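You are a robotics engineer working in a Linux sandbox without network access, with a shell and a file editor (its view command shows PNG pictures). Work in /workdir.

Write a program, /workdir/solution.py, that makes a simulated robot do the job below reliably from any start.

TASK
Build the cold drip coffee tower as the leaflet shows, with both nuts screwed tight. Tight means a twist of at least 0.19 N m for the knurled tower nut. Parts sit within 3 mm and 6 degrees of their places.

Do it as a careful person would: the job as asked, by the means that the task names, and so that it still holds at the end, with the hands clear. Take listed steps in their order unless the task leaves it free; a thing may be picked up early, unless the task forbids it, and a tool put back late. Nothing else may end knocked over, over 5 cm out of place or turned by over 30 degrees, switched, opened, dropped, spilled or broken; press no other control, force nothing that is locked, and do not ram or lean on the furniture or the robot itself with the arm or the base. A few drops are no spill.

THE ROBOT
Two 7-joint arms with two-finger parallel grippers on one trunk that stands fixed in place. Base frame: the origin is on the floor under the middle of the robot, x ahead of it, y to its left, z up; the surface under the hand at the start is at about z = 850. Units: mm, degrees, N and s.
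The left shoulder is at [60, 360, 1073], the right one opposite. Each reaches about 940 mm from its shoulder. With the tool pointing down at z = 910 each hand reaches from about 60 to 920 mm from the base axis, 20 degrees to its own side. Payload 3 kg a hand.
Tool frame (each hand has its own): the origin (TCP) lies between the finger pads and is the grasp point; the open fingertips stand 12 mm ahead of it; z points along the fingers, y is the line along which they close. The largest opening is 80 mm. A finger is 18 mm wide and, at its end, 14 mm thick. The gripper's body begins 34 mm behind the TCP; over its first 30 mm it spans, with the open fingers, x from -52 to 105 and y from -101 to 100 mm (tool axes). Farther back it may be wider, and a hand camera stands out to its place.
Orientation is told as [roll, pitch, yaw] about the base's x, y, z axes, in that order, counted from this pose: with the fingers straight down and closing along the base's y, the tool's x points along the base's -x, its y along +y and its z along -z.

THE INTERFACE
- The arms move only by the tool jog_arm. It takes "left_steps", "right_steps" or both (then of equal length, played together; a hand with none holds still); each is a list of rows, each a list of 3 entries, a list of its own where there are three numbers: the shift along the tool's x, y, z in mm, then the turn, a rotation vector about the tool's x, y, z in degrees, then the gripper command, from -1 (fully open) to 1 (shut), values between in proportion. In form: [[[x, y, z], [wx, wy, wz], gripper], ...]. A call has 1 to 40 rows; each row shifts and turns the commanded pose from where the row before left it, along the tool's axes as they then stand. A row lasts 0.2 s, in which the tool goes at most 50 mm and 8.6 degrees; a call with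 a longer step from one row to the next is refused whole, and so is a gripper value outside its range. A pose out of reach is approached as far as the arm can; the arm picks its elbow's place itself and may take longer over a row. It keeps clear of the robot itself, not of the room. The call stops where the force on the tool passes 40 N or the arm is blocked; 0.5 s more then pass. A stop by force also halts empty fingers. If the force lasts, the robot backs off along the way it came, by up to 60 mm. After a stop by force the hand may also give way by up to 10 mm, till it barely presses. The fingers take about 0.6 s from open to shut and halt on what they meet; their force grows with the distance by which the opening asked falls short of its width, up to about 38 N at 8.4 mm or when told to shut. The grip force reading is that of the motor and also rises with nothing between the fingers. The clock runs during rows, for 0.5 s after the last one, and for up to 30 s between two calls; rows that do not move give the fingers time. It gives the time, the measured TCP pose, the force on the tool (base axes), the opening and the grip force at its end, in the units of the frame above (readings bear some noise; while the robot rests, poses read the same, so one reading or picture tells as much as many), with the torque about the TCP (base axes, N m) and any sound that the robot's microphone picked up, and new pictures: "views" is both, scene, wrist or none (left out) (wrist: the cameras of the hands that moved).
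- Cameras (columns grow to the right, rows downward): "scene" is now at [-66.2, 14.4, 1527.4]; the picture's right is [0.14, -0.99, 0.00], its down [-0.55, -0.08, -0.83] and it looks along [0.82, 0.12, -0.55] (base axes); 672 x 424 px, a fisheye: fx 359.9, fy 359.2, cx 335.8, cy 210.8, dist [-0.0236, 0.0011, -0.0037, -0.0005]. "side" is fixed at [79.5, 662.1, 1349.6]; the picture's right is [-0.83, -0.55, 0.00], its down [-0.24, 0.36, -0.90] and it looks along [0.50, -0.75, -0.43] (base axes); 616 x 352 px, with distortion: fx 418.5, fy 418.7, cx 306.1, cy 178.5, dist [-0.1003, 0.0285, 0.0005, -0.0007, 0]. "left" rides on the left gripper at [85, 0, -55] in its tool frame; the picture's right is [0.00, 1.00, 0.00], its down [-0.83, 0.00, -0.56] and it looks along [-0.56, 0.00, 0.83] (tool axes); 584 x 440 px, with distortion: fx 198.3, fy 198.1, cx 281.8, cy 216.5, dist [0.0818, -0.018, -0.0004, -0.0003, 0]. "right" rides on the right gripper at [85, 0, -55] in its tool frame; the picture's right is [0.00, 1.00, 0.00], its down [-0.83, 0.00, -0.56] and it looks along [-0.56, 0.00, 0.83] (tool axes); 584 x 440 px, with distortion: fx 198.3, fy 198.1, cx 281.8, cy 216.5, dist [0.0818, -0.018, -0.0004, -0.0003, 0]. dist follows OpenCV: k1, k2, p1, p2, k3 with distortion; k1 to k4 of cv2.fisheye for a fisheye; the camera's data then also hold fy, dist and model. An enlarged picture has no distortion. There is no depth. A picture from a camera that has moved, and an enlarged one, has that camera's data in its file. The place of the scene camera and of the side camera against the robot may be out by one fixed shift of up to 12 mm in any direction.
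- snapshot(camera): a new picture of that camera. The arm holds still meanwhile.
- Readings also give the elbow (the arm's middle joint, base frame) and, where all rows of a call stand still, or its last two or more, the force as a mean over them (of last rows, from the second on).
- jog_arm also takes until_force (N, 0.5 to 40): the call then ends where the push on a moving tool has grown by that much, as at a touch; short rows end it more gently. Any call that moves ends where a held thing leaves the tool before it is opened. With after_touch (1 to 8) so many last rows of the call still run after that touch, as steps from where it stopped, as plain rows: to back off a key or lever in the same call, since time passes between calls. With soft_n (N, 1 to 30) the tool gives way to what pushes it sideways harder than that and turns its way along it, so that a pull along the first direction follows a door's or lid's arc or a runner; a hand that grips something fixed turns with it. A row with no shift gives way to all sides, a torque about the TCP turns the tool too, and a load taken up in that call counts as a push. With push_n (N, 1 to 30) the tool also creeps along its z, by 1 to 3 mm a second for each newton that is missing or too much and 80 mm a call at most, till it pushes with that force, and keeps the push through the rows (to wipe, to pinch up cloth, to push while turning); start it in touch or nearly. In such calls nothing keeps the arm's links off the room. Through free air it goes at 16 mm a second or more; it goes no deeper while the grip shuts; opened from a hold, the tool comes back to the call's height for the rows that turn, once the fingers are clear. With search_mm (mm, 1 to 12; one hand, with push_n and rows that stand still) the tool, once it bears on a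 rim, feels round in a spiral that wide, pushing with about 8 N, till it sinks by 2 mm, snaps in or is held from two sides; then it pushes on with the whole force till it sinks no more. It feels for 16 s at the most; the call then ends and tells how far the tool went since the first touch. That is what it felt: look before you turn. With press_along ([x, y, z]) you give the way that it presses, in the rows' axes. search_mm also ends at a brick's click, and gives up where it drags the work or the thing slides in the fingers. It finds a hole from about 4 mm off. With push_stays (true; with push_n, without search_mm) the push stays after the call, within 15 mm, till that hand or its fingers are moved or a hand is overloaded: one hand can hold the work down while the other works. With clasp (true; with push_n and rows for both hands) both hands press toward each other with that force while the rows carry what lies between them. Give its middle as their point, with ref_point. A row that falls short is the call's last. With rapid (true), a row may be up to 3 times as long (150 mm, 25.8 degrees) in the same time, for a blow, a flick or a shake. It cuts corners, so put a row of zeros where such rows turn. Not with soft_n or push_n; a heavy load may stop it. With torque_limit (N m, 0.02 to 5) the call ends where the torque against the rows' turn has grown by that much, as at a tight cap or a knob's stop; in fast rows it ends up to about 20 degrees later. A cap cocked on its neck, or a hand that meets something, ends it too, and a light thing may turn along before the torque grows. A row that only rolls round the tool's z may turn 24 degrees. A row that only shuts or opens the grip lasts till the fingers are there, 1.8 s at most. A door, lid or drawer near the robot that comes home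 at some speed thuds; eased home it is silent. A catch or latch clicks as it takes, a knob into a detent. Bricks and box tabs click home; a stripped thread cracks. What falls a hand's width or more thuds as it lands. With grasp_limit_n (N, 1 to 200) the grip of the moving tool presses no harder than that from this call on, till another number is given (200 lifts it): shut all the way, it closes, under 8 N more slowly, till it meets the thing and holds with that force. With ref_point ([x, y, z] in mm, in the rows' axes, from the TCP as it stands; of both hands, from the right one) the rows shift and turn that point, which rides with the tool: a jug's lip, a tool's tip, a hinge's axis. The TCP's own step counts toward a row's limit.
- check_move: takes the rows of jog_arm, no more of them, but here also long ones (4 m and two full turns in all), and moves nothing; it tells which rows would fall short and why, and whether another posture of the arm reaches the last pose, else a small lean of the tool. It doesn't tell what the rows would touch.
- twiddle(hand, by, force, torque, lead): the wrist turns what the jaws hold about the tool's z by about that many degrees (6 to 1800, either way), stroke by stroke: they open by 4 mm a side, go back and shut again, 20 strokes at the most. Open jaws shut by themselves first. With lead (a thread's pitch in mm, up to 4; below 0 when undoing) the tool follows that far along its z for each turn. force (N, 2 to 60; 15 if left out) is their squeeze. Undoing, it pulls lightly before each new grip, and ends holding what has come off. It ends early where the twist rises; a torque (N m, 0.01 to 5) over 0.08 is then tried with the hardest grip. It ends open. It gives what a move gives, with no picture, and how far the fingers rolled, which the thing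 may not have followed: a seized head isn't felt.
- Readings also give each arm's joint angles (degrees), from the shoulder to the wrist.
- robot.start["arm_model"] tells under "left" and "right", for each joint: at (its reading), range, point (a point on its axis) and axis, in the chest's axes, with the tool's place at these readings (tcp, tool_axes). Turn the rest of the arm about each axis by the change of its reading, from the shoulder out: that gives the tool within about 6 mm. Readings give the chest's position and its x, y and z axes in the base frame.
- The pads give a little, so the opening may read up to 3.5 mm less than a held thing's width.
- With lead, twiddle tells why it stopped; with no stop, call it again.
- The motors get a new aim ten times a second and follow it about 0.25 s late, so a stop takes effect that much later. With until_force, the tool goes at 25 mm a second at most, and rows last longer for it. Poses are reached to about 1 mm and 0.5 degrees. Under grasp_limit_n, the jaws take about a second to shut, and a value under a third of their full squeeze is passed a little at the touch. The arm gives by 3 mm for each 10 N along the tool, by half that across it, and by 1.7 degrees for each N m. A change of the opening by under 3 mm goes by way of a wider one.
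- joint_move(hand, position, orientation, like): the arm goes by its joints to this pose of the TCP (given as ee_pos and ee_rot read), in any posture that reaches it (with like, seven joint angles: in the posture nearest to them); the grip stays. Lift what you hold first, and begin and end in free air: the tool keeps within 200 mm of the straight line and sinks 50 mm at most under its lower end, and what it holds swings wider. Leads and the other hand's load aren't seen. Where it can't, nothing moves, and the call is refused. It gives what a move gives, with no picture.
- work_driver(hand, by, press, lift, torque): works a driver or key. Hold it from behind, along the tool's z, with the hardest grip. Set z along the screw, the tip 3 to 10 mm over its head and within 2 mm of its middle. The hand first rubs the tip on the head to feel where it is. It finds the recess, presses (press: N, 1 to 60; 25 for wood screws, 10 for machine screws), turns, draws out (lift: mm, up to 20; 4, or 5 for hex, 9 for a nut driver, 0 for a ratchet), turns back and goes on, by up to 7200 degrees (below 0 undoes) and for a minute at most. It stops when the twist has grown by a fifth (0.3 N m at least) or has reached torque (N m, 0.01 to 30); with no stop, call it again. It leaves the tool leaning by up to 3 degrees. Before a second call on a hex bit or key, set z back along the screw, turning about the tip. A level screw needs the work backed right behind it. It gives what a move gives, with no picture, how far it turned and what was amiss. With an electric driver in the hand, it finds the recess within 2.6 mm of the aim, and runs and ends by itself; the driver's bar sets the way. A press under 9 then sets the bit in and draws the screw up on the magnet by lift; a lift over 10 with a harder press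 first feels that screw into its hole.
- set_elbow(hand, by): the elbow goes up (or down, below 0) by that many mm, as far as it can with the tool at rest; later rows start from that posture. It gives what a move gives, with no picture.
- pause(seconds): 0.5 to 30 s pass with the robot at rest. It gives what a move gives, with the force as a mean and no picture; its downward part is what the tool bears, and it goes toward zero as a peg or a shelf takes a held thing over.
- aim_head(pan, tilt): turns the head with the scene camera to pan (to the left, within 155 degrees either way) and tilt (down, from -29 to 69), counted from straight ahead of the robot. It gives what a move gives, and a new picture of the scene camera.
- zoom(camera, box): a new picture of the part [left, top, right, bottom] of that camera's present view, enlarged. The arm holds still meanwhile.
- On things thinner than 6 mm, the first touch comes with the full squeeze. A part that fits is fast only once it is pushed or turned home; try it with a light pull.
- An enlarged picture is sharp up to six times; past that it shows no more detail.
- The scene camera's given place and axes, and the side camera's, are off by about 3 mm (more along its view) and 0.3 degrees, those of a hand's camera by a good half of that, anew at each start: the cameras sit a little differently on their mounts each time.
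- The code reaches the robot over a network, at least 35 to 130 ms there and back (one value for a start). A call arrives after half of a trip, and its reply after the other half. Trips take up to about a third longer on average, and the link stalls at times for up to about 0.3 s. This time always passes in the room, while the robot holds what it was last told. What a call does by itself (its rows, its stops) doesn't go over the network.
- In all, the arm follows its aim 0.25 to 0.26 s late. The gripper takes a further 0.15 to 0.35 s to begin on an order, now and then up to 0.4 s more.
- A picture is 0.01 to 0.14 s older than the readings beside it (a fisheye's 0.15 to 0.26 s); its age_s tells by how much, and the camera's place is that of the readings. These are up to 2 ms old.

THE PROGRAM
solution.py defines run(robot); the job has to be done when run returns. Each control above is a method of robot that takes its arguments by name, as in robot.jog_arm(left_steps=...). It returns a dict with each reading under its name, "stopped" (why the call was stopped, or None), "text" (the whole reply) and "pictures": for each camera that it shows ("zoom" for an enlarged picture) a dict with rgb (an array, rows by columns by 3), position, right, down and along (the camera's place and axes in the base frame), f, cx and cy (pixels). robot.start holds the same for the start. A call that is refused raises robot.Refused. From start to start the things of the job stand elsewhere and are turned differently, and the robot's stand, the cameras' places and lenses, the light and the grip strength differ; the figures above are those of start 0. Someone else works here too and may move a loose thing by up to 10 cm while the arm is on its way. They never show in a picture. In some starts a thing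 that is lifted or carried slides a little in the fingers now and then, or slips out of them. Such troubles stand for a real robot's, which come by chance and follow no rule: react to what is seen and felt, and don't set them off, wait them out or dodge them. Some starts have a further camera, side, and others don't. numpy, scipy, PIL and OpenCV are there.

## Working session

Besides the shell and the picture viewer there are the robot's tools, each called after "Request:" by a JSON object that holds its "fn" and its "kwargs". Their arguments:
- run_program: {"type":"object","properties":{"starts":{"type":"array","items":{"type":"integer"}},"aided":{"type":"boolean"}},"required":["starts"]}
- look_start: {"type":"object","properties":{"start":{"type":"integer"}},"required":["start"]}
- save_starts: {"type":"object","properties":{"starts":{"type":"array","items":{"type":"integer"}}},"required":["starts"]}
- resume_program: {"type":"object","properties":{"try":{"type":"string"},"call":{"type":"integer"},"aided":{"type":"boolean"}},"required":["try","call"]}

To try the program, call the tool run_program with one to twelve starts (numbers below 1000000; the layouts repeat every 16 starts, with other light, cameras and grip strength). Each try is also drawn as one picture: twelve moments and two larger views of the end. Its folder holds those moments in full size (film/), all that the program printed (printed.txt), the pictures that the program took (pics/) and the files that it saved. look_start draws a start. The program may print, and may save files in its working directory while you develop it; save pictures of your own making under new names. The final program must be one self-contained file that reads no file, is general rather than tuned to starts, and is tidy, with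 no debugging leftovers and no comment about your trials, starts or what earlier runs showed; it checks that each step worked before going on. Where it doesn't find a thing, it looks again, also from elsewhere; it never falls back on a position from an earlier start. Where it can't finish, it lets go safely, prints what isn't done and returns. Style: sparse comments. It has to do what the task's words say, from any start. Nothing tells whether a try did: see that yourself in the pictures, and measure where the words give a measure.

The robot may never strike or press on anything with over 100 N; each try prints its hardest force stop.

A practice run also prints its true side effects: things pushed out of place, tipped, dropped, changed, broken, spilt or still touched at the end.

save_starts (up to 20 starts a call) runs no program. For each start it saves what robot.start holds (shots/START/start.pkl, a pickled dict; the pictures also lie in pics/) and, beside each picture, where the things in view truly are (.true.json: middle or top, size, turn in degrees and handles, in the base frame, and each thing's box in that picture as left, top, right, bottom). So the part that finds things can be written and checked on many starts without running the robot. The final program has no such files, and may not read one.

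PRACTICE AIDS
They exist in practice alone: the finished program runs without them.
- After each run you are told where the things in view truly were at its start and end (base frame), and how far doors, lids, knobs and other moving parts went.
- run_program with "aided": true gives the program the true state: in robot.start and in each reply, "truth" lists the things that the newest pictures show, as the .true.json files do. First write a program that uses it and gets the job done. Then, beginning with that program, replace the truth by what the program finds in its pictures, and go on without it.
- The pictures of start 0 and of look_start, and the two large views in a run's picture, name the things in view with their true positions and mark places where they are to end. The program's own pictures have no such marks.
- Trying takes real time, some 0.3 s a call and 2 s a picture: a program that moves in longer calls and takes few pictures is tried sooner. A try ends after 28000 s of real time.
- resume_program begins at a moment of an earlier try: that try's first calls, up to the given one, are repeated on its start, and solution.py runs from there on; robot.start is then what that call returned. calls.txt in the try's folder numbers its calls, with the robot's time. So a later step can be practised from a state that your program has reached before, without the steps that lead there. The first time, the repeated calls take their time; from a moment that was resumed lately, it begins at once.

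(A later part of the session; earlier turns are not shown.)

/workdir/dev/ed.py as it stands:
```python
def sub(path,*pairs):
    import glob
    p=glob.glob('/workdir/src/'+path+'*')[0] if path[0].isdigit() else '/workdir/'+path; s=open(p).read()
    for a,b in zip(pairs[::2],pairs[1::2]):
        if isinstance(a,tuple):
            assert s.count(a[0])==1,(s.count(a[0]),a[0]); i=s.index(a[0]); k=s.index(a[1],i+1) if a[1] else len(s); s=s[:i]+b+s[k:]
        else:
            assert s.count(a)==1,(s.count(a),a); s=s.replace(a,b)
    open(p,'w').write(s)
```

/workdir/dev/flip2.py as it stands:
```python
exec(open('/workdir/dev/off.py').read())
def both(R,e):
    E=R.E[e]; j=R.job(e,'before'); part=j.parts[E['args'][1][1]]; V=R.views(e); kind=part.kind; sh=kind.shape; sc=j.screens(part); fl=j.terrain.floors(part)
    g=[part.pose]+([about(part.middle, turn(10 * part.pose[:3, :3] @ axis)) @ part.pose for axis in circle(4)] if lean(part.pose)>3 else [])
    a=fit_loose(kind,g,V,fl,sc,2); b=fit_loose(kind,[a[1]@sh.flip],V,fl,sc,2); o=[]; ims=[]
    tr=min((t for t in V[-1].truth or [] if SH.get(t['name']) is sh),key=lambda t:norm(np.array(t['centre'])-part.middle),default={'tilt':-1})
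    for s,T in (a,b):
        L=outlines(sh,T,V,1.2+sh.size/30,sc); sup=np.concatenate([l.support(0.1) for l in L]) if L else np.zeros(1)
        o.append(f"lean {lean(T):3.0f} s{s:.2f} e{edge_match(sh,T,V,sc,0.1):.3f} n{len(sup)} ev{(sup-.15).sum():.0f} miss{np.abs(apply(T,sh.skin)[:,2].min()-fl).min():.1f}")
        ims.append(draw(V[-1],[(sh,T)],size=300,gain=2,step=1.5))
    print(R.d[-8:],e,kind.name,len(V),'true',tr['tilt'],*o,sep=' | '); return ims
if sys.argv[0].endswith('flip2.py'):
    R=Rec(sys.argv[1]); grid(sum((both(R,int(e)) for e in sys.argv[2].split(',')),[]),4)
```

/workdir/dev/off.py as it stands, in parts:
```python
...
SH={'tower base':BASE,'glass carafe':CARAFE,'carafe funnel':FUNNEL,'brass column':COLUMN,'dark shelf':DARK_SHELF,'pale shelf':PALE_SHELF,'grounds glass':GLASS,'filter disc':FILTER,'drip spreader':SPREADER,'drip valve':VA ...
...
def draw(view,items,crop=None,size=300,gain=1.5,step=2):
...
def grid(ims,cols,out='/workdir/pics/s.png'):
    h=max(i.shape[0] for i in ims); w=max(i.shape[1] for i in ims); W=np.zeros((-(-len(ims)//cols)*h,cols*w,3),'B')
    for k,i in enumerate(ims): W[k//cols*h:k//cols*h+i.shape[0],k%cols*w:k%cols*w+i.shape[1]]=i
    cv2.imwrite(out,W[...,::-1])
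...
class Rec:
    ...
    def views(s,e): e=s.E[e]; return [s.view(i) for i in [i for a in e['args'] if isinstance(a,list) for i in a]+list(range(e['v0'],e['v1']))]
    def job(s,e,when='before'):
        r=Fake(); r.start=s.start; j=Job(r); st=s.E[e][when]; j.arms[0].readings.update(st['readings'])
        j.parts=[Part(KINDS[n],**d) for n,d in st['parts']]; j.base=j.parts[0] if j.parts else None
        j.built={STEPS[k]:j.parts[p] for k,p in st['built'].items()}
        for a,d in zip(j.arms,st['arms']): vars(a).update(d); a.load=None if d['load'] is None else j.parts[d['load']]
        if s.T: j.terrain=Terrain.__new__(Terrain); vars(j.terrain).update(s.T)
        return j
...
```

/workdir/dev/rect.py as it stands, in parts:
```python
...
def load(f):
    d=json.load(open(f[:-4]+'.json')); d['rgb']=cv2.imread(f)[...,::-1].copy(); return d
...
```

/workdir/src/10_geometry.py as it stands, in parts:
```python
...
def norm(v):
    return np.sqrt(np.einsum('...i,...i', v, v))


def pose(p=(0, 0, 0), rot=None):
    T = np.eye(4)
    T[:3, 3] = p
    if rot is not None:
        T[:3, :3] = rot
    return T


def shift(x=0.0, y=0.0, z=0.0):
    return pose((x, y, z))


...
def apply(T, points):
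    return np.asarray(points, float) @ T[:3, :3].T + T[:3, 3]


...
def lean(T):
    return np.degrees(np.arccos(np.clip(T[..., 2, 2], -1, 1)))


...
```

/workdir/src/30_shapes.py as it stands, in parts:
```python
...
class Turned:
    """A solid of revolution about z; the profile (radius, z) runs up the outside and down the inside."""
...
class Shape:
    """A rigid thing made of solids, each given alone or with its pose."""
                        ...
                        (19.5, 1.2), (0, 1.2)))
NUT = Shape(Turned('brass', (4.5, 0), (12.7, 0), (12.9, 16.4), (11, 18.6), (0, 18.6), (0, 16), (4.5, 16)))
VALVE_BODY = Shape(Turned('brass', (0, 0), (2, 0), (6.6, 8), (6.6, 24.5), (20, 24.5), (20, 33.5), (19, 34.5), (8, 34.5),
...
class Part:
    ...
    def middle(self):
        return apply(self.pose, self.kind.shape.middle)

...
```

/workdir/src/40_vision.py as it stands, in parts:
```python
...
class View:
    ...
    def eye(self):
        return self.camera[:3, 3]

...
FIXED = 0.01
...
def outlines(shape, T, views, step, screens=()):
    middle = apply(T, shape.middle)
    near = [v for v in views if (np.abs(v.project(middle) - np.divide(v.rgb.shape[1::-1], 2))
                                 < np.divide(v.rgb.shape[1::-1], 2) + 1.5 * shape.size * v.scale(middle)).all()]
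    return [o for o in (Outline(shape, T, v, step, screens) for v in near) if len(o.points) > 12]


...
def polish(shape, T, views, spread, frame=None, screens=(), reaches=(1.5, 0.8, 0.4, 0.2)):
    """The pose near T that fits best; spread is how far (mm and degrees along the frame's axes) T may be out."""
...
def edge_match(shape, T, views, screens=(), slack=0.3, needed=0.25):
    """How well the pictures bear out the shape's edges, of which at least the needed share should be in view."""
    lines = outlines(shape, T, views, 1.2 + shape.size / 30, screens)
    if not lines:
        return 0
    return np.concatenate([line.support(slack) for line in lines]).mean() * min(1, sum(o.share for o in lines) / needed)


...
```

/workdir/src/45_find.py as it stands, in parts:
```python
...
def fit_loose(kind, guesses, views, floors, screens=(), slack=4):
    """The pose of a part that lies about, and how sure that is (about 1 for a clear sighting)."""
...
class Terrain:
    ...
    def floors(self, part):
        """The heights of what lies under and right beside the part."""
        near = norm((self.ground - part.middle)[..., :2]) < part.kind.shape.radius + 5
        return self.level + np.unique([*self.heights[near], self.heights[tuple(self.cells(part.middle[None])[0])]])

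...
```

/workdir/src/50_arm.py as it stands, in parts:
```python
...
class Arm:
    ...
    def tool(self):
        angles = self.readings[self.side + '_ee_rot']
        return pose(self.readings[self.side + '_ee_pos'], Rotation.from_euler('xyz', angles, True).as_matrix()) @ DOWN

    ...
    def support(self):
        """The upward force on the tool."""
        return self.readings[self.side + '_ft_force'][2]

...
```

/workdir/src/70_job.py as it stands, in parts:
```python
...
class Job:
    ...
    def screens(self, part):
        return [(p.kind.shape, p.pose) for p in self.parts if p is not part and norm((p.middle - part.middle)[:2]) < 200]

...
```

```bash
cd /workdir; W=220 dev/lg 030_start5 804 836 | cut -c1-150; W=220 dev/lg 030_start5 | grep "refit_tower" | awk '$1>800 && $1<1500' | cut -c1-130 | sed -n '1,4p;26,34p'; python3 - <<'E'
exec(open('/workdir/dev/off.py').read())
R=Rec('030_start5'); es=[i for i,e in enumerate(R.E) if e['name']=='refit_tower' and 284<i<302]; print(es); ims=[]
j=R.job(es[1],'after'); a=j.carrier
for v in R.views(es[1]): ims.append(draw(v,[(j.tower,j.base.pose),(NUT,v.tool@a.hold)],size=490,gain=1.4,step=2))
R=Rec('030_start2'); e=[i for i,e in enumerate(R.E) if e['name']=='observe' and i>17][0]; j=R.job(e,'after')
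v=R.views(e-5)[4]; im=draw(v,[(p.kind.shape,p.pose) for p in j.parts if p.middle[2]<850],size=490); ims.append(im); print(R.E[e-5]['name'],j.terrain.sink,[(p.kind.name,p.middle) for p in j.parts if p.middle[2]<850])
grid(ims,3)
E
```

```text
 804 1170.2 . jog_a r 9 [387.2 295.4 989.8] [0.1 0.0 104.9] F [-0.4 0.4 -1.1] T [-0.04 0.02 0.03] w 25.4 
 804 1170.2 > carry E289 ('step' 12 'nut')
 805 1173.2 . joint r 0 [492.8 -42.8 1193.9] [-0.2 0.1 61.1] F [-1.4 0.3 -0.7] T [-0.03 0.02 -0.01] w 25.4 
 806 1174.9 . joint r 0 [493.7 -43.8 1164.2] [-0.1 0.1 61.1] F [0.1 -0.4 -1.3] T [0.03 -0.01 0.01] w 25.4 
 807 1174.9 < refit_hold d[-0.67 -0.06 0.81] r[0.05 3.38 0.04] 
 808 1174.9 < refit_tower True d[-0.54 -0.33 -0.25] r[-0.03 0.03 -0.12] [493.6 -106.4 849.4] lean 0.1 yaw -89.2
 808 1174.9 < carry 
 808 1174.9 > insert E292 right ('step' 12 'nut') 
 809 1176.1 . joint r 0 [492.7 -45.5 1163.7] [0.2 -3.2 61.2] F [0.3 0.5 -0.5] T [0.0 -0.02 0.01] w 25.4 
 810 1177.9 . jog_a r 1 {'uf': 5} [492.2 -44.5 1133.7] [0.1 -3.3 61.2] F [0.0 -0.4 -0.9] T [0.0 -0.01 0.02] w 25.4 
 812 1177.9 < refit_hold d[-0.07 -0.02 0.03] r[0.01 -0.07 0.] 
 812 1177.9 < refit_tower True d[0.82 0.03 -0.18] r[-0. -0.03 0.14] [494.4 -106.3 849.2] lean 0.1 yaw -89.1
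 813 1179.3 . pause r 0 [492.3 -44.3 1133.8] [0.1 -3.2 61.2] F [0.9 -0.1 -0.2] T [-0.02 0.01 -0.01] w 25.4 
 814 1180.2 . joint r 0 [492.9 -45.6 1126.5] [0.2 -3.2 61.2] F [-0.5 0.4 0.8] T [0.02 -0.02 -0.01] w 25.4 
 815 1180.9 . joint r 0 [492.9 -45.5 1124.5] [0.1 -3.3 61.2] F [-0.4 -0.4 2.0] T [0.01 -0.01 0.0] w 25.4 
 816 1181.7 . joint r 0 [492.9 -45.5 1124.5] [0.1 -3.3 61.2] F [-0.8 0.0 4.8] T [-0.01 0.04 -0.01] w 25.4 
 817 1182.5 . joint r 0 [492.9 -45.5 1124.5] [0.1 -3.3 61.2] F [0.0 -0.6 2.5] T [-0.02 -0.03 0.0] w 25.4 
 818 1183.3 . joint r 0 [493.0 -45.1 1124.5] [0.1 -3.2 61.2] F [-1.1 -1.7 2.6] T [-0.02 0.0 0.01] w 25.4 
 819 1184.0 . joint r 0 [492.9 -45.5 1124.5] [0.1 -3.3 61.2] F [0.3 0.4 4.0] T [-0.01 -0.01 0.01] w 25.4 
 820 1184.8 . joint r 0 [492.9 -45.3 1124.5] [0.1 -3.2 61.1] F [-0.5 -2.2 3.0] T [-0.05 0.0 -0.05] w 25.4 
 821 1185.6 . joint r 0 [492.4 -45.4 1124.5] [0.1 -3.3 61.2] F [1.7 -0.2 1.9] T [0.03 0.02 -0.02] w 25.4 
 822 1186.4 . joint r 0 [492.7 -45.4 1124.5] [0.2 -3.2 61.2] F [-1.2 -0.8 3.6] T [-0.04 0.03 0.02] w 25.4 
 823 1187.2 . joint r 0 [492.7 -45.2 1124.5] [0.1 -3.2 61.1] F [-0.6 -1.8 3.4] T [-0.06 0.02 0.03] w 25.4 
 824 1187.9 . joint r 0 [492.5 -45.5 1124.5] [0.1 -3.3 61.2] F [0.0 1.1 2.9] T [0.02 0.01 -0.01] w 25.4 
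 825 1188.7 . joint r 0 [493.7 -45.2 1124.7] [0.1 -3.2 61.2] F [-0.8 -0.4 2.9] T [0.0 0.01 -0.02] w 25.4 
 826 1189.5 . joint r 0 [492.0 -45.1 1124.5] [0.1 -3.3 61.2] F [-0.6 -0.9 3.1] T [-0.04 -0.02 0.02] w 25.4 
 827 1190.3 . joint r 0 [492.3 -45.4 1124.5] [0.2 -3.3 61.2] F [-1.2 0.7 2.8] T [-0.02 0.04 0.0] w 25.4 
 828 1191.1 . joint r 0 [493.6 -44.4 1124.5] [0.1 -3.1 61.2] F [-1.0 -2.3 4.3] T [-0.06 0.02 -0.03] w 25.4 
 829 1191.8 . joint r 0 [493.4 -43.2 1128.8] [0.1 -3.2 61.2] F [0.2 0.2 -1.0] T [-0.02 0.01 -0.01] w 25.4 
 830 1192.6 . joint r 0 [493.4 -45.1 1133.1] [0.1 -3.3 61.2] F [-0.2 -0.2 -1.3] T [-0.02 0.01 -0.01] w 25.4 
 832 1192.6 < refit_hold d[0.02 0. -0.02] r[-0.02 0.05 0.] 
 832 1192.6 < refit_tower True d[-0.19 -0.19 0.07] r[-0. -0. -0.08] [494.2 -106.5 849.3] lean 0.1 yaw -89.2
 833 1194.1 . pause r 0 [493.3 -45.0 1132.9] [0.1 -3.2 61.2] F [-0.3 -0.4 0.3] T [-0.01 0.04 0.01] w 25.4 
 834 1194.9 . joint r 0 [493.3 -45.9 1125.8] [0.1 -3.2 61.2] F [0.2 0.4 -1.0] T [0.0 0.0 0.0] w 25.4 
 835 1195.7 . joint r 0 [493.3 -46.0 1124.6] [0.1 -3.3 61.2] F [-0.2 0.2 1.0] T [0.01 0.0 -0.03] w 25.4 
 836 1196.5 . joint r 0 [493.3 -46.0 1124.6] [0.1 -3.3 61.2] F [0.0 -0.6 3.8] T [-0.03 0.0 -0.06] w 25.4 
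 808 1174.9 < refit_tower True d[-0.54 -0.33 -0.25] r[-0.03 0.03 -0.12] [493.6 -106.4 849.4] lean 0.1 yaw -89.2
 812 1177.9 < refit_tower True d[0.82 0.03 -0.18] r[-0. -0.03 0.14] [494.4 -106.3 849.2] lean 0.1 yaw -89.1
 832 1192.6 < refit_tower True d[-0.19 -0.19 0.07] r[-0. -0. -0.08] [494.2 -106.5 849.3] lean 0.1 yaw -89.2
 874 1224.6 < refit_tower True d[0.05 -0.25 0.09] r[-0.02 0.01 0.02] [494.3 -106.8 849.4] lean 0.1 yaw -89.2
1434 1705.0 < refit_tower True d[-0.04 -0.32 -0.15] r[-0.04 0.11 0.05] [494.2 -106.5 849.9] lean 0.0 yaw -89.2
1438 1708.0 < refit_tower True d[-0.05 0.02 -0.11] r[-0.02 0.05 0.1] [494.2 -106.5 849.8] lean 0.0 yaw -89.1
[291, 294, 296, 298, 300]
survey [ 778.   -616.    849.86] [('carafe', array([ 675.47, -631.82,  737.32]))]
```

View /workdir/pics/s.png

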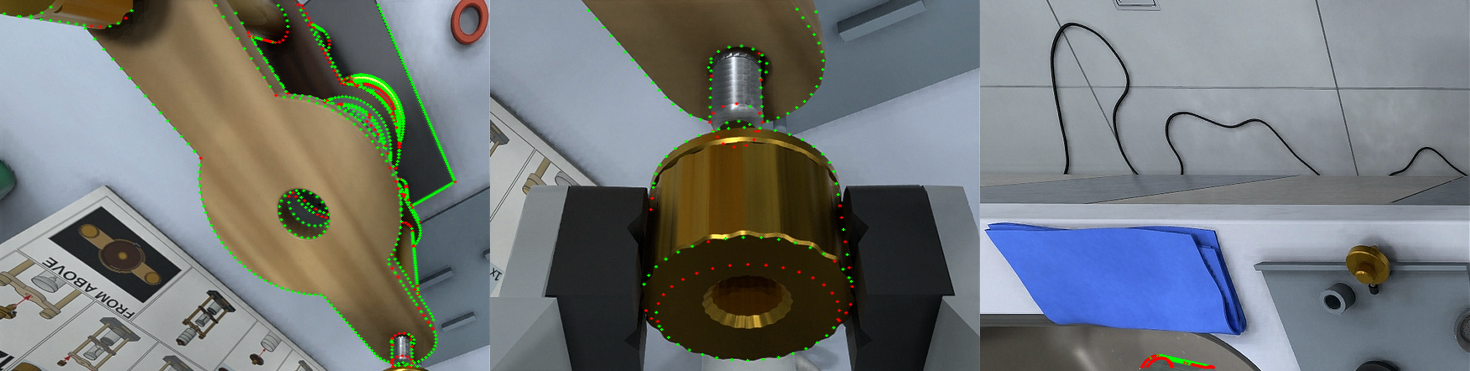

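```bash
cd /workdir; W=200 dev/lg 030_start5 | grep -v refit_ | awk '$1>1380 && $1<1560' | cut -c1-170| head -24; python3 dev/flip2.py 030_start5 287,288,281,282; python3 dev/flip2.py 029_start6 249,250; python3 dev/flip2.py 030_start5 287,288
```

```text
1387 1630.7 ! insert Trouble('the nut does not go onto its seat')
1388 1632.3 ! fit_in Trouble('the nut does not go onto its seat')
1388 1632.3 > fit_in E358 ('step' 12 'nut')
1394 1645.4 > fit_in E363 ('step' 12 'nut')
1394 1645.4 < choose_grip left part [416.7 111.9 858.6] lean 0.1 yaw 119.8 grasp [0. 0. 16.] lean 180.0 yaw -0.0 tool [416.7 112. 874.6] lean 179.9 yaw 119.8 q [35. -9. -
1399 1654.5 < observe True d[2.02 0.2 -0.01] r[0.16 -0.08 -0.] [418.7 112.1 858.6] lean 0.0 yaw 119.8 
1401 1657.7 < observe True d[-0.52 0.62 17.46] r[89.43 -156.17 -0.02] [418.2 112.7 876.1] lean 180.0 yaw 119.8 
1402 1659.5 > fit_in E369 ('step' 12 'nut')
1402 1659.5 < choose_grip left part [418.2 112.7 876.1] lean 180.0 yaw 119.8 grasp [0. -0. 1.] lean 0.0 yaw -2.1 tool [418.2 112.7 875.1] lean 180.0 yaw 121.9 q [35. -9. 
1404 1664.2 < observe True d[-0.39 0.02 0.17] r[0.02 -0.01 0.] [417.8 112.8 876.2] lean 180.0 yaw 119.8 
1406 1667.5 < observe True d[0.11 0.03 0.04] r[-0.02 0.01 0.18] [417.9 112.8 876.3] lean 180.0 yaw 120.0 
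1448 1719.4 > fit_in E383 ('step' 13 'valve')
1448 1719.4 < choose_grip right part [305.1 -287.5 859.7] lean 51.5 yaw 147.1 grasp [0.6 0.5 50.9] lean 165.0 yaw 37.2 tool [344.5 -287.5 891.9] lean 142.8 yaw -161.9 q [
1451 1723.9 < observe True d[0.42 -0.35 -0.15] r[-3.92 -0.48 -3.49] [305.5 -287.9 859.5] lean 51.0 yaw 140.7 TE [2.8 6.9 -2.6] tilt 51 yaw 140.0
1453 1727.3 < observe True d[0.07 0.22 -0.75] r[-0.28 -0.09 -0.37] [305.6 -287.6 858.8] lean 50.9 yaw 140.2 TE [2.8 6.7 -1.9] tilt 51 yaw 140.0
1456 1733.9 ! fit_in Trouble('TEST DROP valve row 5')
1468 1749.4 < search_near 
1509 1787.7 < search_all 
1528 1829.3 < search_sink 
0_start5 | 287 | nut | 1 | true | -1 | lean   0 s0.81 e0.469 n127 ev41 miss0.7 | lean 180 s0.90 e0.530 n106 ev40 miss0.0
0_start5 | 288 | nut | 2 | true | -1 | lean   0 s0.81 e0.468 n247 ev78 miss1.2 | lean 180 s0.90 e0.517 n212 ev78 miss0.1
0_start5 | 281 | nut | 2 | true | -1 | lean   0 s1.11 e0.710 n250 ev140 miss0.8 | lean 180 s0.86 e0.539 n218 ev85 miss0.0
9_start6 | 249 | nut | 2 | true | -1 | lean   0 s0.83 e0.432 n231 ev65 miss0.2 | lean 180 s0.95 e0.533 n231 ev89 miss0.5
0_start5 | 287 | nut | 1 | true | -1 | lean   0 s0.81 e0.469 n127 ev41 miss0.7 | lean 180 s0.90 e0.530 n106 ev40 miss0.0
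0_start5 | 288 | nut | 2 | true | -1 | lean   0 s0.81 e0.468 n247 ev78 miss1.2 | lean 180 s0.90 e0.517 n212 ev78 miss0.1Traceback (most recent call last):
  File "/workdir/dev/flip2.py", line 13, in <module>
    R=Rec(sys.argv[1]); grid(sum((both(R,int(e)) for e in sys.argv[2].split(',')),[]),4)
                             ~~~^^^^^^^^^^^^^^^^^^^^^^^^^^^^^^^^^^^^^^^^^^^^^^^^^^^^^
  File "/workdir/dev/flip2.py", line 13, in <genexpr>
    R=Rec(sys.argv[1]); grid(sum((both(R,int(e)) for e in sys.argv[2].split(',')),[]),4)
                                  ~~~~^^^^^^^^^^
  File "/workdir/dev/flip2.py", line 3, in both
    E=R.E[e]; j=R.job(e,'before'); part=j.parts[E['args'][1][1]]; V=R.views(e); kind=part.kind; sh=kind.shape; sc=j.screens(part); fl=j.terrain.floors(part)
                                                ~~~~~~~~~^^^
IndexError: list index out of range
Traceback (most recent call last):
  File "/workdir/dev/flip2.py", line 13, in <module>
    R=Rec(sys.argv[1]); grid(sum((both(R,int(e)) for e in sys.argv[2].split(',')),[]),4)
                             ~~~^^^^^^^^^^^^^^^^^^^^^^^^^^^^^^^^^^^^^^^^^^^^^^^^^^^^^
  File "/workdir/dev/flip2.py", line 13, in <genexpr>
    R=Rec(sys.argv[1]); grid(sum((both(R,int(e)) for e in sys.argv[2].split(',')),[]),4)
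                                  ~~~~^^^^^^^^^^
  File "/workdir/dev/flip2.py", line 3, in both
    E=R.E[e]; j=R.job(e,'before'); part=j.parts[E['args'][1][1]]; V=R.views(e); kind=part.kind; sh=kind.shape; sc=j.screens(part); fl=j.terrain.floors(part)
                                                ~~~~~~~~~^^^
IndexError: list index out of range
```

View /workdir/pics/s.png

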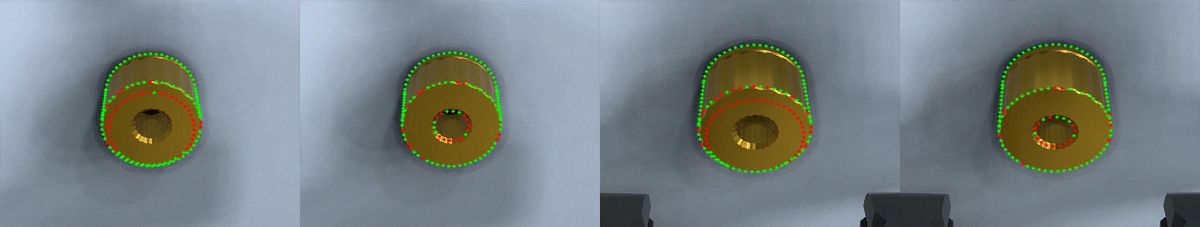

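```bash
cd /workdir; cat > /tmp/a.py <<'E'
exec(open('/workdir/dev/off.py').read())
G=[]
for run,e in (('030_start5',288),('029_start6',249),('030_start5',373)):
    R=Rec(run); j=R.job(e,'after'); p=j.parts[R.E[e]['args'][1][1]]; T=p.pose if lean(p.pose)>90 else p.pose@NUT.flip; G.append([T,R.views(e)])
def mk(x): return Shape(Turned('brass',(x[0],0),(x[3],0),(12.9,16.4),(11,18.6),(0,18.6),(0,16),(x[1],16),(x[1],x[2])))
x=np.array([5.4,4.2,1.2,12.7])
for it in range(3):
    for g in G: g[0]=polish(mk(x),g[0],g[1],(2,2,1,.2,.2,FIXED),None,(),(0.6,0.3,0.2))
    for i in range(4):
        c=[x+d*np.eye(4)[i] for d in np.linspace(-.6,.6,7)/(1+it)]; s=[np.mean([edge_match(mk(y),T,V,(),0.05) for T,V in G]) for y in c]; x=c[np.argmax(s)]
    print(x,max(s))
E
python3 /tmp/a.py
```

```text
[ 5.4  4.2  1.  12.7] 0.51653695
[ 5.4  4.3  1.1 12.7] 0.51884264
[ 5.4   4.37  1.1  12.7 ] 0.52202845
```

```bash
cd /workdir; cat > /tmp/e.py <<'E'
exec(open('/workdir/dev/ed.py').read())
sub('30',"(4.5, 0), (12.7, 0), (12.9, 16.4), (11, 18.6), (0, 18.6), (0, 16), (4.5, 16)))","(5.4, 0), (12.7, 0), (12.9, 16.4), (11, 18.6), (0, 18.6), (0, 16), (4.4, 16), (4.4, 1.1)))")
E
python3 /tmp/e.py; cat > dev/flip3.py <<'E'
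# margins of the flip check: right pose over wrong pose, by mean and by sum/sqrt(n)
exec(open('/workdir/dev/off.py').read())
cv2.setNumThreads(1); out=[]
def ev(sh,T,V,sc):
    s=np.concatenate([[0]]+[l.support(0.1) for l in outlines(sh,T,V,2,sc)]); return s.mean(),len(s)
for run in sorted(glob.glob('/workdir/runs/'+sys.argv[1])):
    R=Rec(run.split('/')[-1]); first=False
    for e,E in enumerate(R.E):
        if E['name']=='carry': first=True
        if E['name']=='observe' and E['args'][2]:
            j=R.job(e,'after'); p=j.parts[E['args'][1][1]]
            if 180 not in p.kind.leans: continue
            V=R.views(e); sc=j.screens(p); fl=j.terrain.floors(p); A=p.pose; B=fit_loose(p.kind,[A@p.kind.shape.flip],V,fl,sc,2)[1]
        elif E['name']=='refit_hold' and first:
            first=False; j=R.job(e,'after'); a=j.carrier; p=a.load; V=R.views(e); sc=()
            if 180 not in p.kind.leans or not V: continue
            A=a.tool@a.hold; B=polish(p.kind.shape,A@p.kind.shape.flip,V,(1,.2,1,.4,2,.2),a.tool@shift(z=3),(),(1.2,.8,.4,.2,.1))
        else: continue
        sh=p.kind.shape; tr=min((t for t in V[-1].truth or [] if SH.get(t['name']) is sh),key=lambda t:norm(np.array(t['centre'])-apply(A,sh.middle)),default=None)
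        if tr and abs(tr['tilt']-lean(A))>60: A,B=B,A
        out.append((p.kind.name,E['name'],run[-12:],e,round(lean(A)),*ev(sh,A,V,sc),*ev(sh,B,V,sc)))
pickle.dump(out,open(sys.argv[2],'wb'))
E
export OMP_NUM_THREADS=1; python3 dev/flip3.py '029_*' /tmp/f1.pkl & python3 dev/flip3.py '030_*' /tmp/f2.pkl; wait; cat > /tmp/b.py <<'E'
import pickle,numpy as np,collections
O=pickle.load(open('/tmp/f1.pkl','rb'))+pickle.load(open('/tmp/f2.pkl','rb')); D=collections.defaultdict(list)
for o in O: D[o[0],o[1],'up' if o[4]<45 else 'side' if o[4]<135 else 'down'].append(o)
for k in sorted(D):
    r=sorted(D[k],key=lambda o:o[5]/max(o[7],.01)*(o[6]/o[8])**.25)
    print(*k,len(r),' '.join(f"[{o[2][-11:].replace('_start','/')} E{o[3]} {o[5]/max(o[7],.01):.2f} {o[5]/max(o[7],.01)*(o[6]/o[8])**.5:.2f}]" for o in r[:3]))
E
python3 /tmp/b.py
```

```text
carafe observe side 3 [030/10 E29 1.13 1.13] [030/10 E20 1.20 1.20] [/029/8 E20 1.30 1.30]
carafe observe up 22 [/029/7 E10 1.06 1.06] [030/10 E10 1.08 1.08] [/029/6 E10 1.09 1.09]
carafe refit_hold side 1 [030/10 E22 1.14 1.14]
carafe refit_hold up 14 [030/14 E22 0.86 0.86] [/030/9 E12 1.08 1.08] [030/10 E31 1.09 1.09]
funnel observe down 3 [/029/5 E43 0.47 0.65] [/029/5 E54 0.56 0.78] [/029/5 E65 1.41 1.96]
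funnel observe up 25 [030/13 E31 1.60 1.13] [/029/8 E41 1.78 1.24] [030/13 E45 1.79 1.25]
funnel refit_hold down 1 [/029/5 E67 0.50 0.58]
funnel refit_hold up 16 [/029/5 E92 1.91 1.14] [/029/8 E43 1.73 1.34] [/029/7 E26 1.82 1.43]
grounds glass observe side 4 [030/10 E166 1.35 1.35] [030/10 E180 1.35 1.35] [/029/5 E174 1.35 1.35]
grounds glass observe up 19 [/029/6 E98 1.15 1.15] [/030/0 E101 1.18 1.18] [/030/5 E135 1.18 1.18]
grounds glass refit_hold side 1 [030/10 E168 1.43 1.44]
grounds glass refit_hold up 14 [030/14 E118 1.13 1.13] [/029/1 E96 1.16 1.16] [/029/4 E89 1.22 1.22]
lid observe up 14 [030/13 E338 1.61 1.60] [030/14 E424 1.71 1.69] [/029/6 E346 1.88 1.81]
lid refit_hold up 7 [/030/0 E323 1.52 1.57] [/029/6 E348 1.71 1.59] [030/10 E443 1.68 1.66]
nut observe down 4 [/029/6 E255 1.12 1.13] [/029/6 E249 1.29 1.37] [/030/5 E373 1.33 1.36]
nut observe side 2 [030/14 E342 0.93 0.89] [030/14 E353 1.27 1.38]
nut observe up 27 [/030/5 E288 1.01 0.99] [030/13 E256 1.35 1.24] [/029/7 E207 1.45 1.31]
nut refit_hold down 2 [/030/5 E376 1.38 1.52] [/029/6 E258 1.43 1.56]
nut refit_hold up 23 [/030/5 E360 0.61 0.56] [/030/5 E346 0.62 0.57] [/030/5 E304 0.63 0.57]
spreader observe down 1 [/029/6 E142 1.85 1.78]
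spreader observe up 20 [030/14 E162 1.47 1.52] [/029/5 E209 1.50 1.57] [030/10 E218 1.53 1.59]
spreader refit_hold down 1 [/029/6 E145 1.19 1.10]
spreader refit_hold up 11 [/030/0 E138 1.41 1.53] [/029/0 E125 1.50 1.67] [/029/4 E117 1.56 1.69]
tank observe side 1 [030/13 E316 1.91 1.91]
tank observe up 9 [/029/7 E270 1.55 1.55] [030/13 E309 1.56 1.56] [/029/4 E296 1.59 1.59]
tank refit_hold up 7 [030/14 E412 0.86 0.86] [030/10 E418 1.51 1.51] [/029/6 E334 1.53 1.53]
valve observe side 8 [030/10 E338 1.35 1.16] [030/10 E367 1.17 1.36] [/029/7 E235 1.29 1.39]
valve observe up 11 [030/13 E274 1.11 1.28] [030/11 E310 1.13 1.31] [/030/0 E237 1.14 1.32]
valve refit_hold side 2 [030/10 E340 1.70 1.61] [030/10 E354 1.59 1.78]
valve refit_hold up 10 [030/10 E369 1.16 1.34] [030/10 E383 1.31 1.54] [/030/0 E246 1.42 1.52]
```

```bash
cd /workdir; W=190 dev/lg 030_start10 | grep -v "refit_" | grep -A45 "DROP grounds" | grep -v "fit_in T\|> fit_in\|search_near" | cut -c1-190; for s in 10 14; do W=190 dev/lg 030_start$s | grep -v "refit_"| grep -B3 -A4 "no free way" | cut -c1-190; done; W=190 dev/lg 030_start9 | grep -A3 "DROP filter"
```

```text
 470 766.4 ! choose_grip Trouble('the grounds glass cannot be gripped where it was seen')
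 476 796.4 ! choose_grip Trouble('the grounds glass cannot be gripped where it was seen')
 482 825.5 ! choose_grip Trouble('the grounds glass cannot be gripped where it was seen')
 488 856.0 ! choose_grip Trouble('the grounds glass cannot be gripped where it was seen')
 494 885.8 ! choose_grip Trouble('the grounds glass cannot be gripped where it was seen')
 494 885.8 < choose_grip right part [891.3 -75.5 874.6] lean 89.6 yaw 88.0 grasp [-6.3 2.9 37.7] lean 85.0 yaw -24.8 tool [873.8 -42. 881.2] lean 154.5 yaw -64.7 q [-12. 65. 55. 64. -53. 48.
 497 908.0 < observe True d[0.58 0.28 -0.54] r[0.79 0.33 0.39] [891.9 -75.3 874.] lean 88.8 yaw 105.3 TE [0.5 -0.7 0.2] tilt 90 yaw -157.0
 499 911.2 < observe True d[-0.68 -1.04 2.24] r[-1.73 -0.74 -0.89] [891.2 -76.3 876.3] lean 90.7 yaw -52.9 TE [0.7 0.1 -0.9] tilt 90 yaw -157.0
 509 934.9 < choose_grip left part [552.3 -168.1 883.6] lean 88.2 yaw -164.1 grasp [-5.3 4.4 61.8] lean 105.0 yaw -39.8 tool [529.7 -110.8 892.2] lean 160.2 yaw 106.0 q [53. 16. -6. 120. -14
 514 944.2 < observe True d[4.84 4.95 0.67] r[-0.99 -0.4 0.41] [557.2 -163.1 884.3] lean 89.2 yaw -161.4 TE [0.3 -1.6 -1.7] tilt 90 yaw -160.0
 515 945.8 < choose_grip left part [557.2 -163.1 884.3] lean 89.2 yaw -161.4 grasp [-5.3 4.4 61.8] lean 105.0 yaw -39.7 tool [534.1 -105.9 891.8] lean 159.5 yaw 106.4 q [52. 16. -7. 121. -14
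 517 948.0 < observe True d[-0.33 0.13 -0.05] r[0.07 0.03 -0.09] [556.9 -163. 884.2] lean 89.1 yaw -161.6 TE [0.6 -1.8 -1.7] tilt 90 yaw -160.0
 519 951.3 < observe True d[1.1 -1.91 -1.72] r[-0.2 -0.1 -0.06] [558. -164.9 882.5] lean 89.4 yaw -161.2 TE [-0.6 0.1 0.1] tilt 90 yaw -160.0
 552 993.9 < inspect True [-0.5 0.6 124.5] lean 0.0 yaw -0.0 TE [-0.2 0.4 0.3] tilt 0 yaw 124.0
 552 993.9 < choose_grip right part [516.6 -286.1 858.3] lean 0.0 yaw 0.0 grasp [0. 0. 51.] lean 180.0 yaw 105.0 tool [516.6 -286.1 909.3] lean 180.0 yaw 105.0 q [9. -8. 0. 141. 0. 47. 84.]
 556 1001.8 < observe True d[0.56 0.42 -0.67] r[-0.01 0.02 0.] [517.2 -285.7 857.6] lean 0.0 yaw 0.0 TE [-0.2 -0.3 -0.1] tilt 0 yaw 150.0
 558 1005.0 < observe True d[-0.08 -0.01 0.35] r[0.02 0.01 0.] [517.1 -285.7 858.] lean 0.0 yaw 0.0 TE [-0.1 -0.3 -0.5] tilt 0 yaw 150.0
 587 1036.2 < inspect True [-0.9 0.2 138.3] lean 0.0 yaw 0.0 TE [-0.5 -0.4 -1.1] tilt 0 yaw 172.0
 587 1036.2 < choose_grip right part [510.1 57.4 850.9] lean 0.0 yaw -0.0 grasp [0. 0. 19.2] lean 180.0 yaw -135.0 tool [510.1 57.4 870.1] lean 180.0 yaw -135.0 q [43. 19. 0. 112. 0. 49. -2.
 590 1040.5 < observe True d[-0.89 -0.28 -0.6] r[-0.03 -0. -0.] [509.2 57.1 850.3] lean 0.0 yaw -0.0 TE [0.8 -0.1 -0.3] tilt 0 yaw -127.0
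 592 1043.7 < observe True d[-0.07 -0.22 0.82] r[0.06 -0.06 -0.] [509.1 56.9 851.2] lean 0.1 yaw -0.0 TE [0.9 0.1 -1.2] tilt 0 yaw -127.0
 605 1066.5 < inspect False [-0.6 0.3 191.6] lean 0.0 yaw 0.0 TE [-139.8 45.1 -190.8] tilt 0 yaw -128.0
 605 1066.5 < search_tower 
1145 1898.3 < search_near 
1145 1898.3 > fit_in E433 ('step' 16 'lid')
1145 1898.3 < choose_grip left part [650.3 -156.2 857.6] lean 0.0 yaw 0.0 grasp [-0.7 -0.4 30.4] lean 165.0 yaw -150.0 tool [649.7 -156.6 888.] lean 165.0 yaw -150.0 q [48. 47. -4. 64. -13. 
1146 1901.5 ! pick Blocked('there is no free way for the left arm')
1146 1901.5 ! fit_in Blocked('there is no free way for the left arm')
1146 1901.5 > fit_in E437 ('step' 16 'lid')
1146 1901.5 < choose_grip right part [650.3 -156.2 857.6] lean 0.0 yaw 0.0 grasp [0.7 -0.4 30.4] lean 165.0 yaw -30.0 tool [651. -156.6 888.] lean 165.0 yaw -30.0 q [-22. 36. 45. 94. -14. 70
1149 1907.1 < observe True d[-0. -0.41 0.7] r[0.02 0.08 -0.] [650.3 -156.6 858.3] lean 0.1 yaw -0.0 TE [-0.4 0.6 -0.8] tilt 0 yaw -151.0
1151 1910.3 < observe True d[0.01 -0.13 0.22] r[-0.03 -0.05 0.] [650.3 -156.7 858.5] lean 0.0 yaw -0.0 TE [-0.4 0.7 -1.] tilt 0 yaw -151.0
1068 1671.2 < search_near 
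1068 1671.2 > fit_in E427 ('step' 16 'lid')
1068 1671.2 < choose_grip left part [721.8 -197.3 857.7] lean 0.0 yaw 0.0 grasp [-1.5 0. 30.1] lean 150.0 yaw 180.0 tool [720.3 -197.3 887.8] lean 150.0 yaw 180.0 q [51. 51. -9. 65. -20. 44.
1069 1677.0 ! pick Blocked('there is no free way for the left arm')
1069 1677.0 ! fit_in Blocked('there is no free way for the left arm')
1069 1677.0 > fit_in E431 ('step' 16 'lid')
1069 1677.0 < choose_grip right part [721.8 -197.3 857.7] lean 0.0 yaw 0.0 grasp [0.7 -0.4 30.4] lean 165.0 yaw -30.0 tool [722.5 -197.7 888.1] lean 165.0 yaw -30.0 q [-17. 47. 41. 73. -19. 
1072 1682.7 < observe True d[0.29 -0.38 0.78] r[0.03 0.07 0.01] [722.1 -197.7 858.5] lean 0.1 yaw 0.0 TE [-0.1 0.7 -1.] tilt 0 yaw 128.0
1074 1686.0 < observe True d[-0.12 0.04 -0.21] r[-0.01 0. -0.] [722. -197.7 858.3] lean 0.1 yaw 0.0 TE [-0. 0.7 -0.8] tilt 0 yaw 128.0
 437 665.9 ! fit_in Trouble('TEST DROP filter row 5')
 447 681.4 < refit_tower True d[0.15 -0.09 0.15] r[-0.05 0.01 -0.13] [618.3 -17. 849.9] lean 0.1 yaw -95.2
 447 681.4 < inspect False [-0. 0.5 137.9] lean 0.1 yaw 0.1 TE [-80.1 -41. -149.3] tilt 108 yaw 6.0
 447 681.4 < search_tower 
```

```bash
cd /workdir; python3 - <<'E'
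exec(open('/workdir/dev/off.py').read())
ims=[]
for run in ('030_start9','029_start1','029_start0'):
    R=Rec(run); es=[i for i,e in enumerate(R.E) if e['name']=='search_near']; e=es[-1]; j=R.job(e,'after'); p=j.parts[-1]; print(run,e,p.kind.name,p.middle,lean(p.pose))
    if run[2]=='0': ims+=[draw(v,[(p.kind.shape,p.pose)],(p.middle,110),size=480) for v in R.views(e)]
grid(ims,3)
E
```

```text
030_start9 185 filter [539.04 -59.13 863.3 ] 107.09377126039547
029_start1 110 filter [ 473.6  -169.01  871.44] 106.79004805335198
029_start0 285 nut [549.78 176.64 870.43] 91.93471569464594
```

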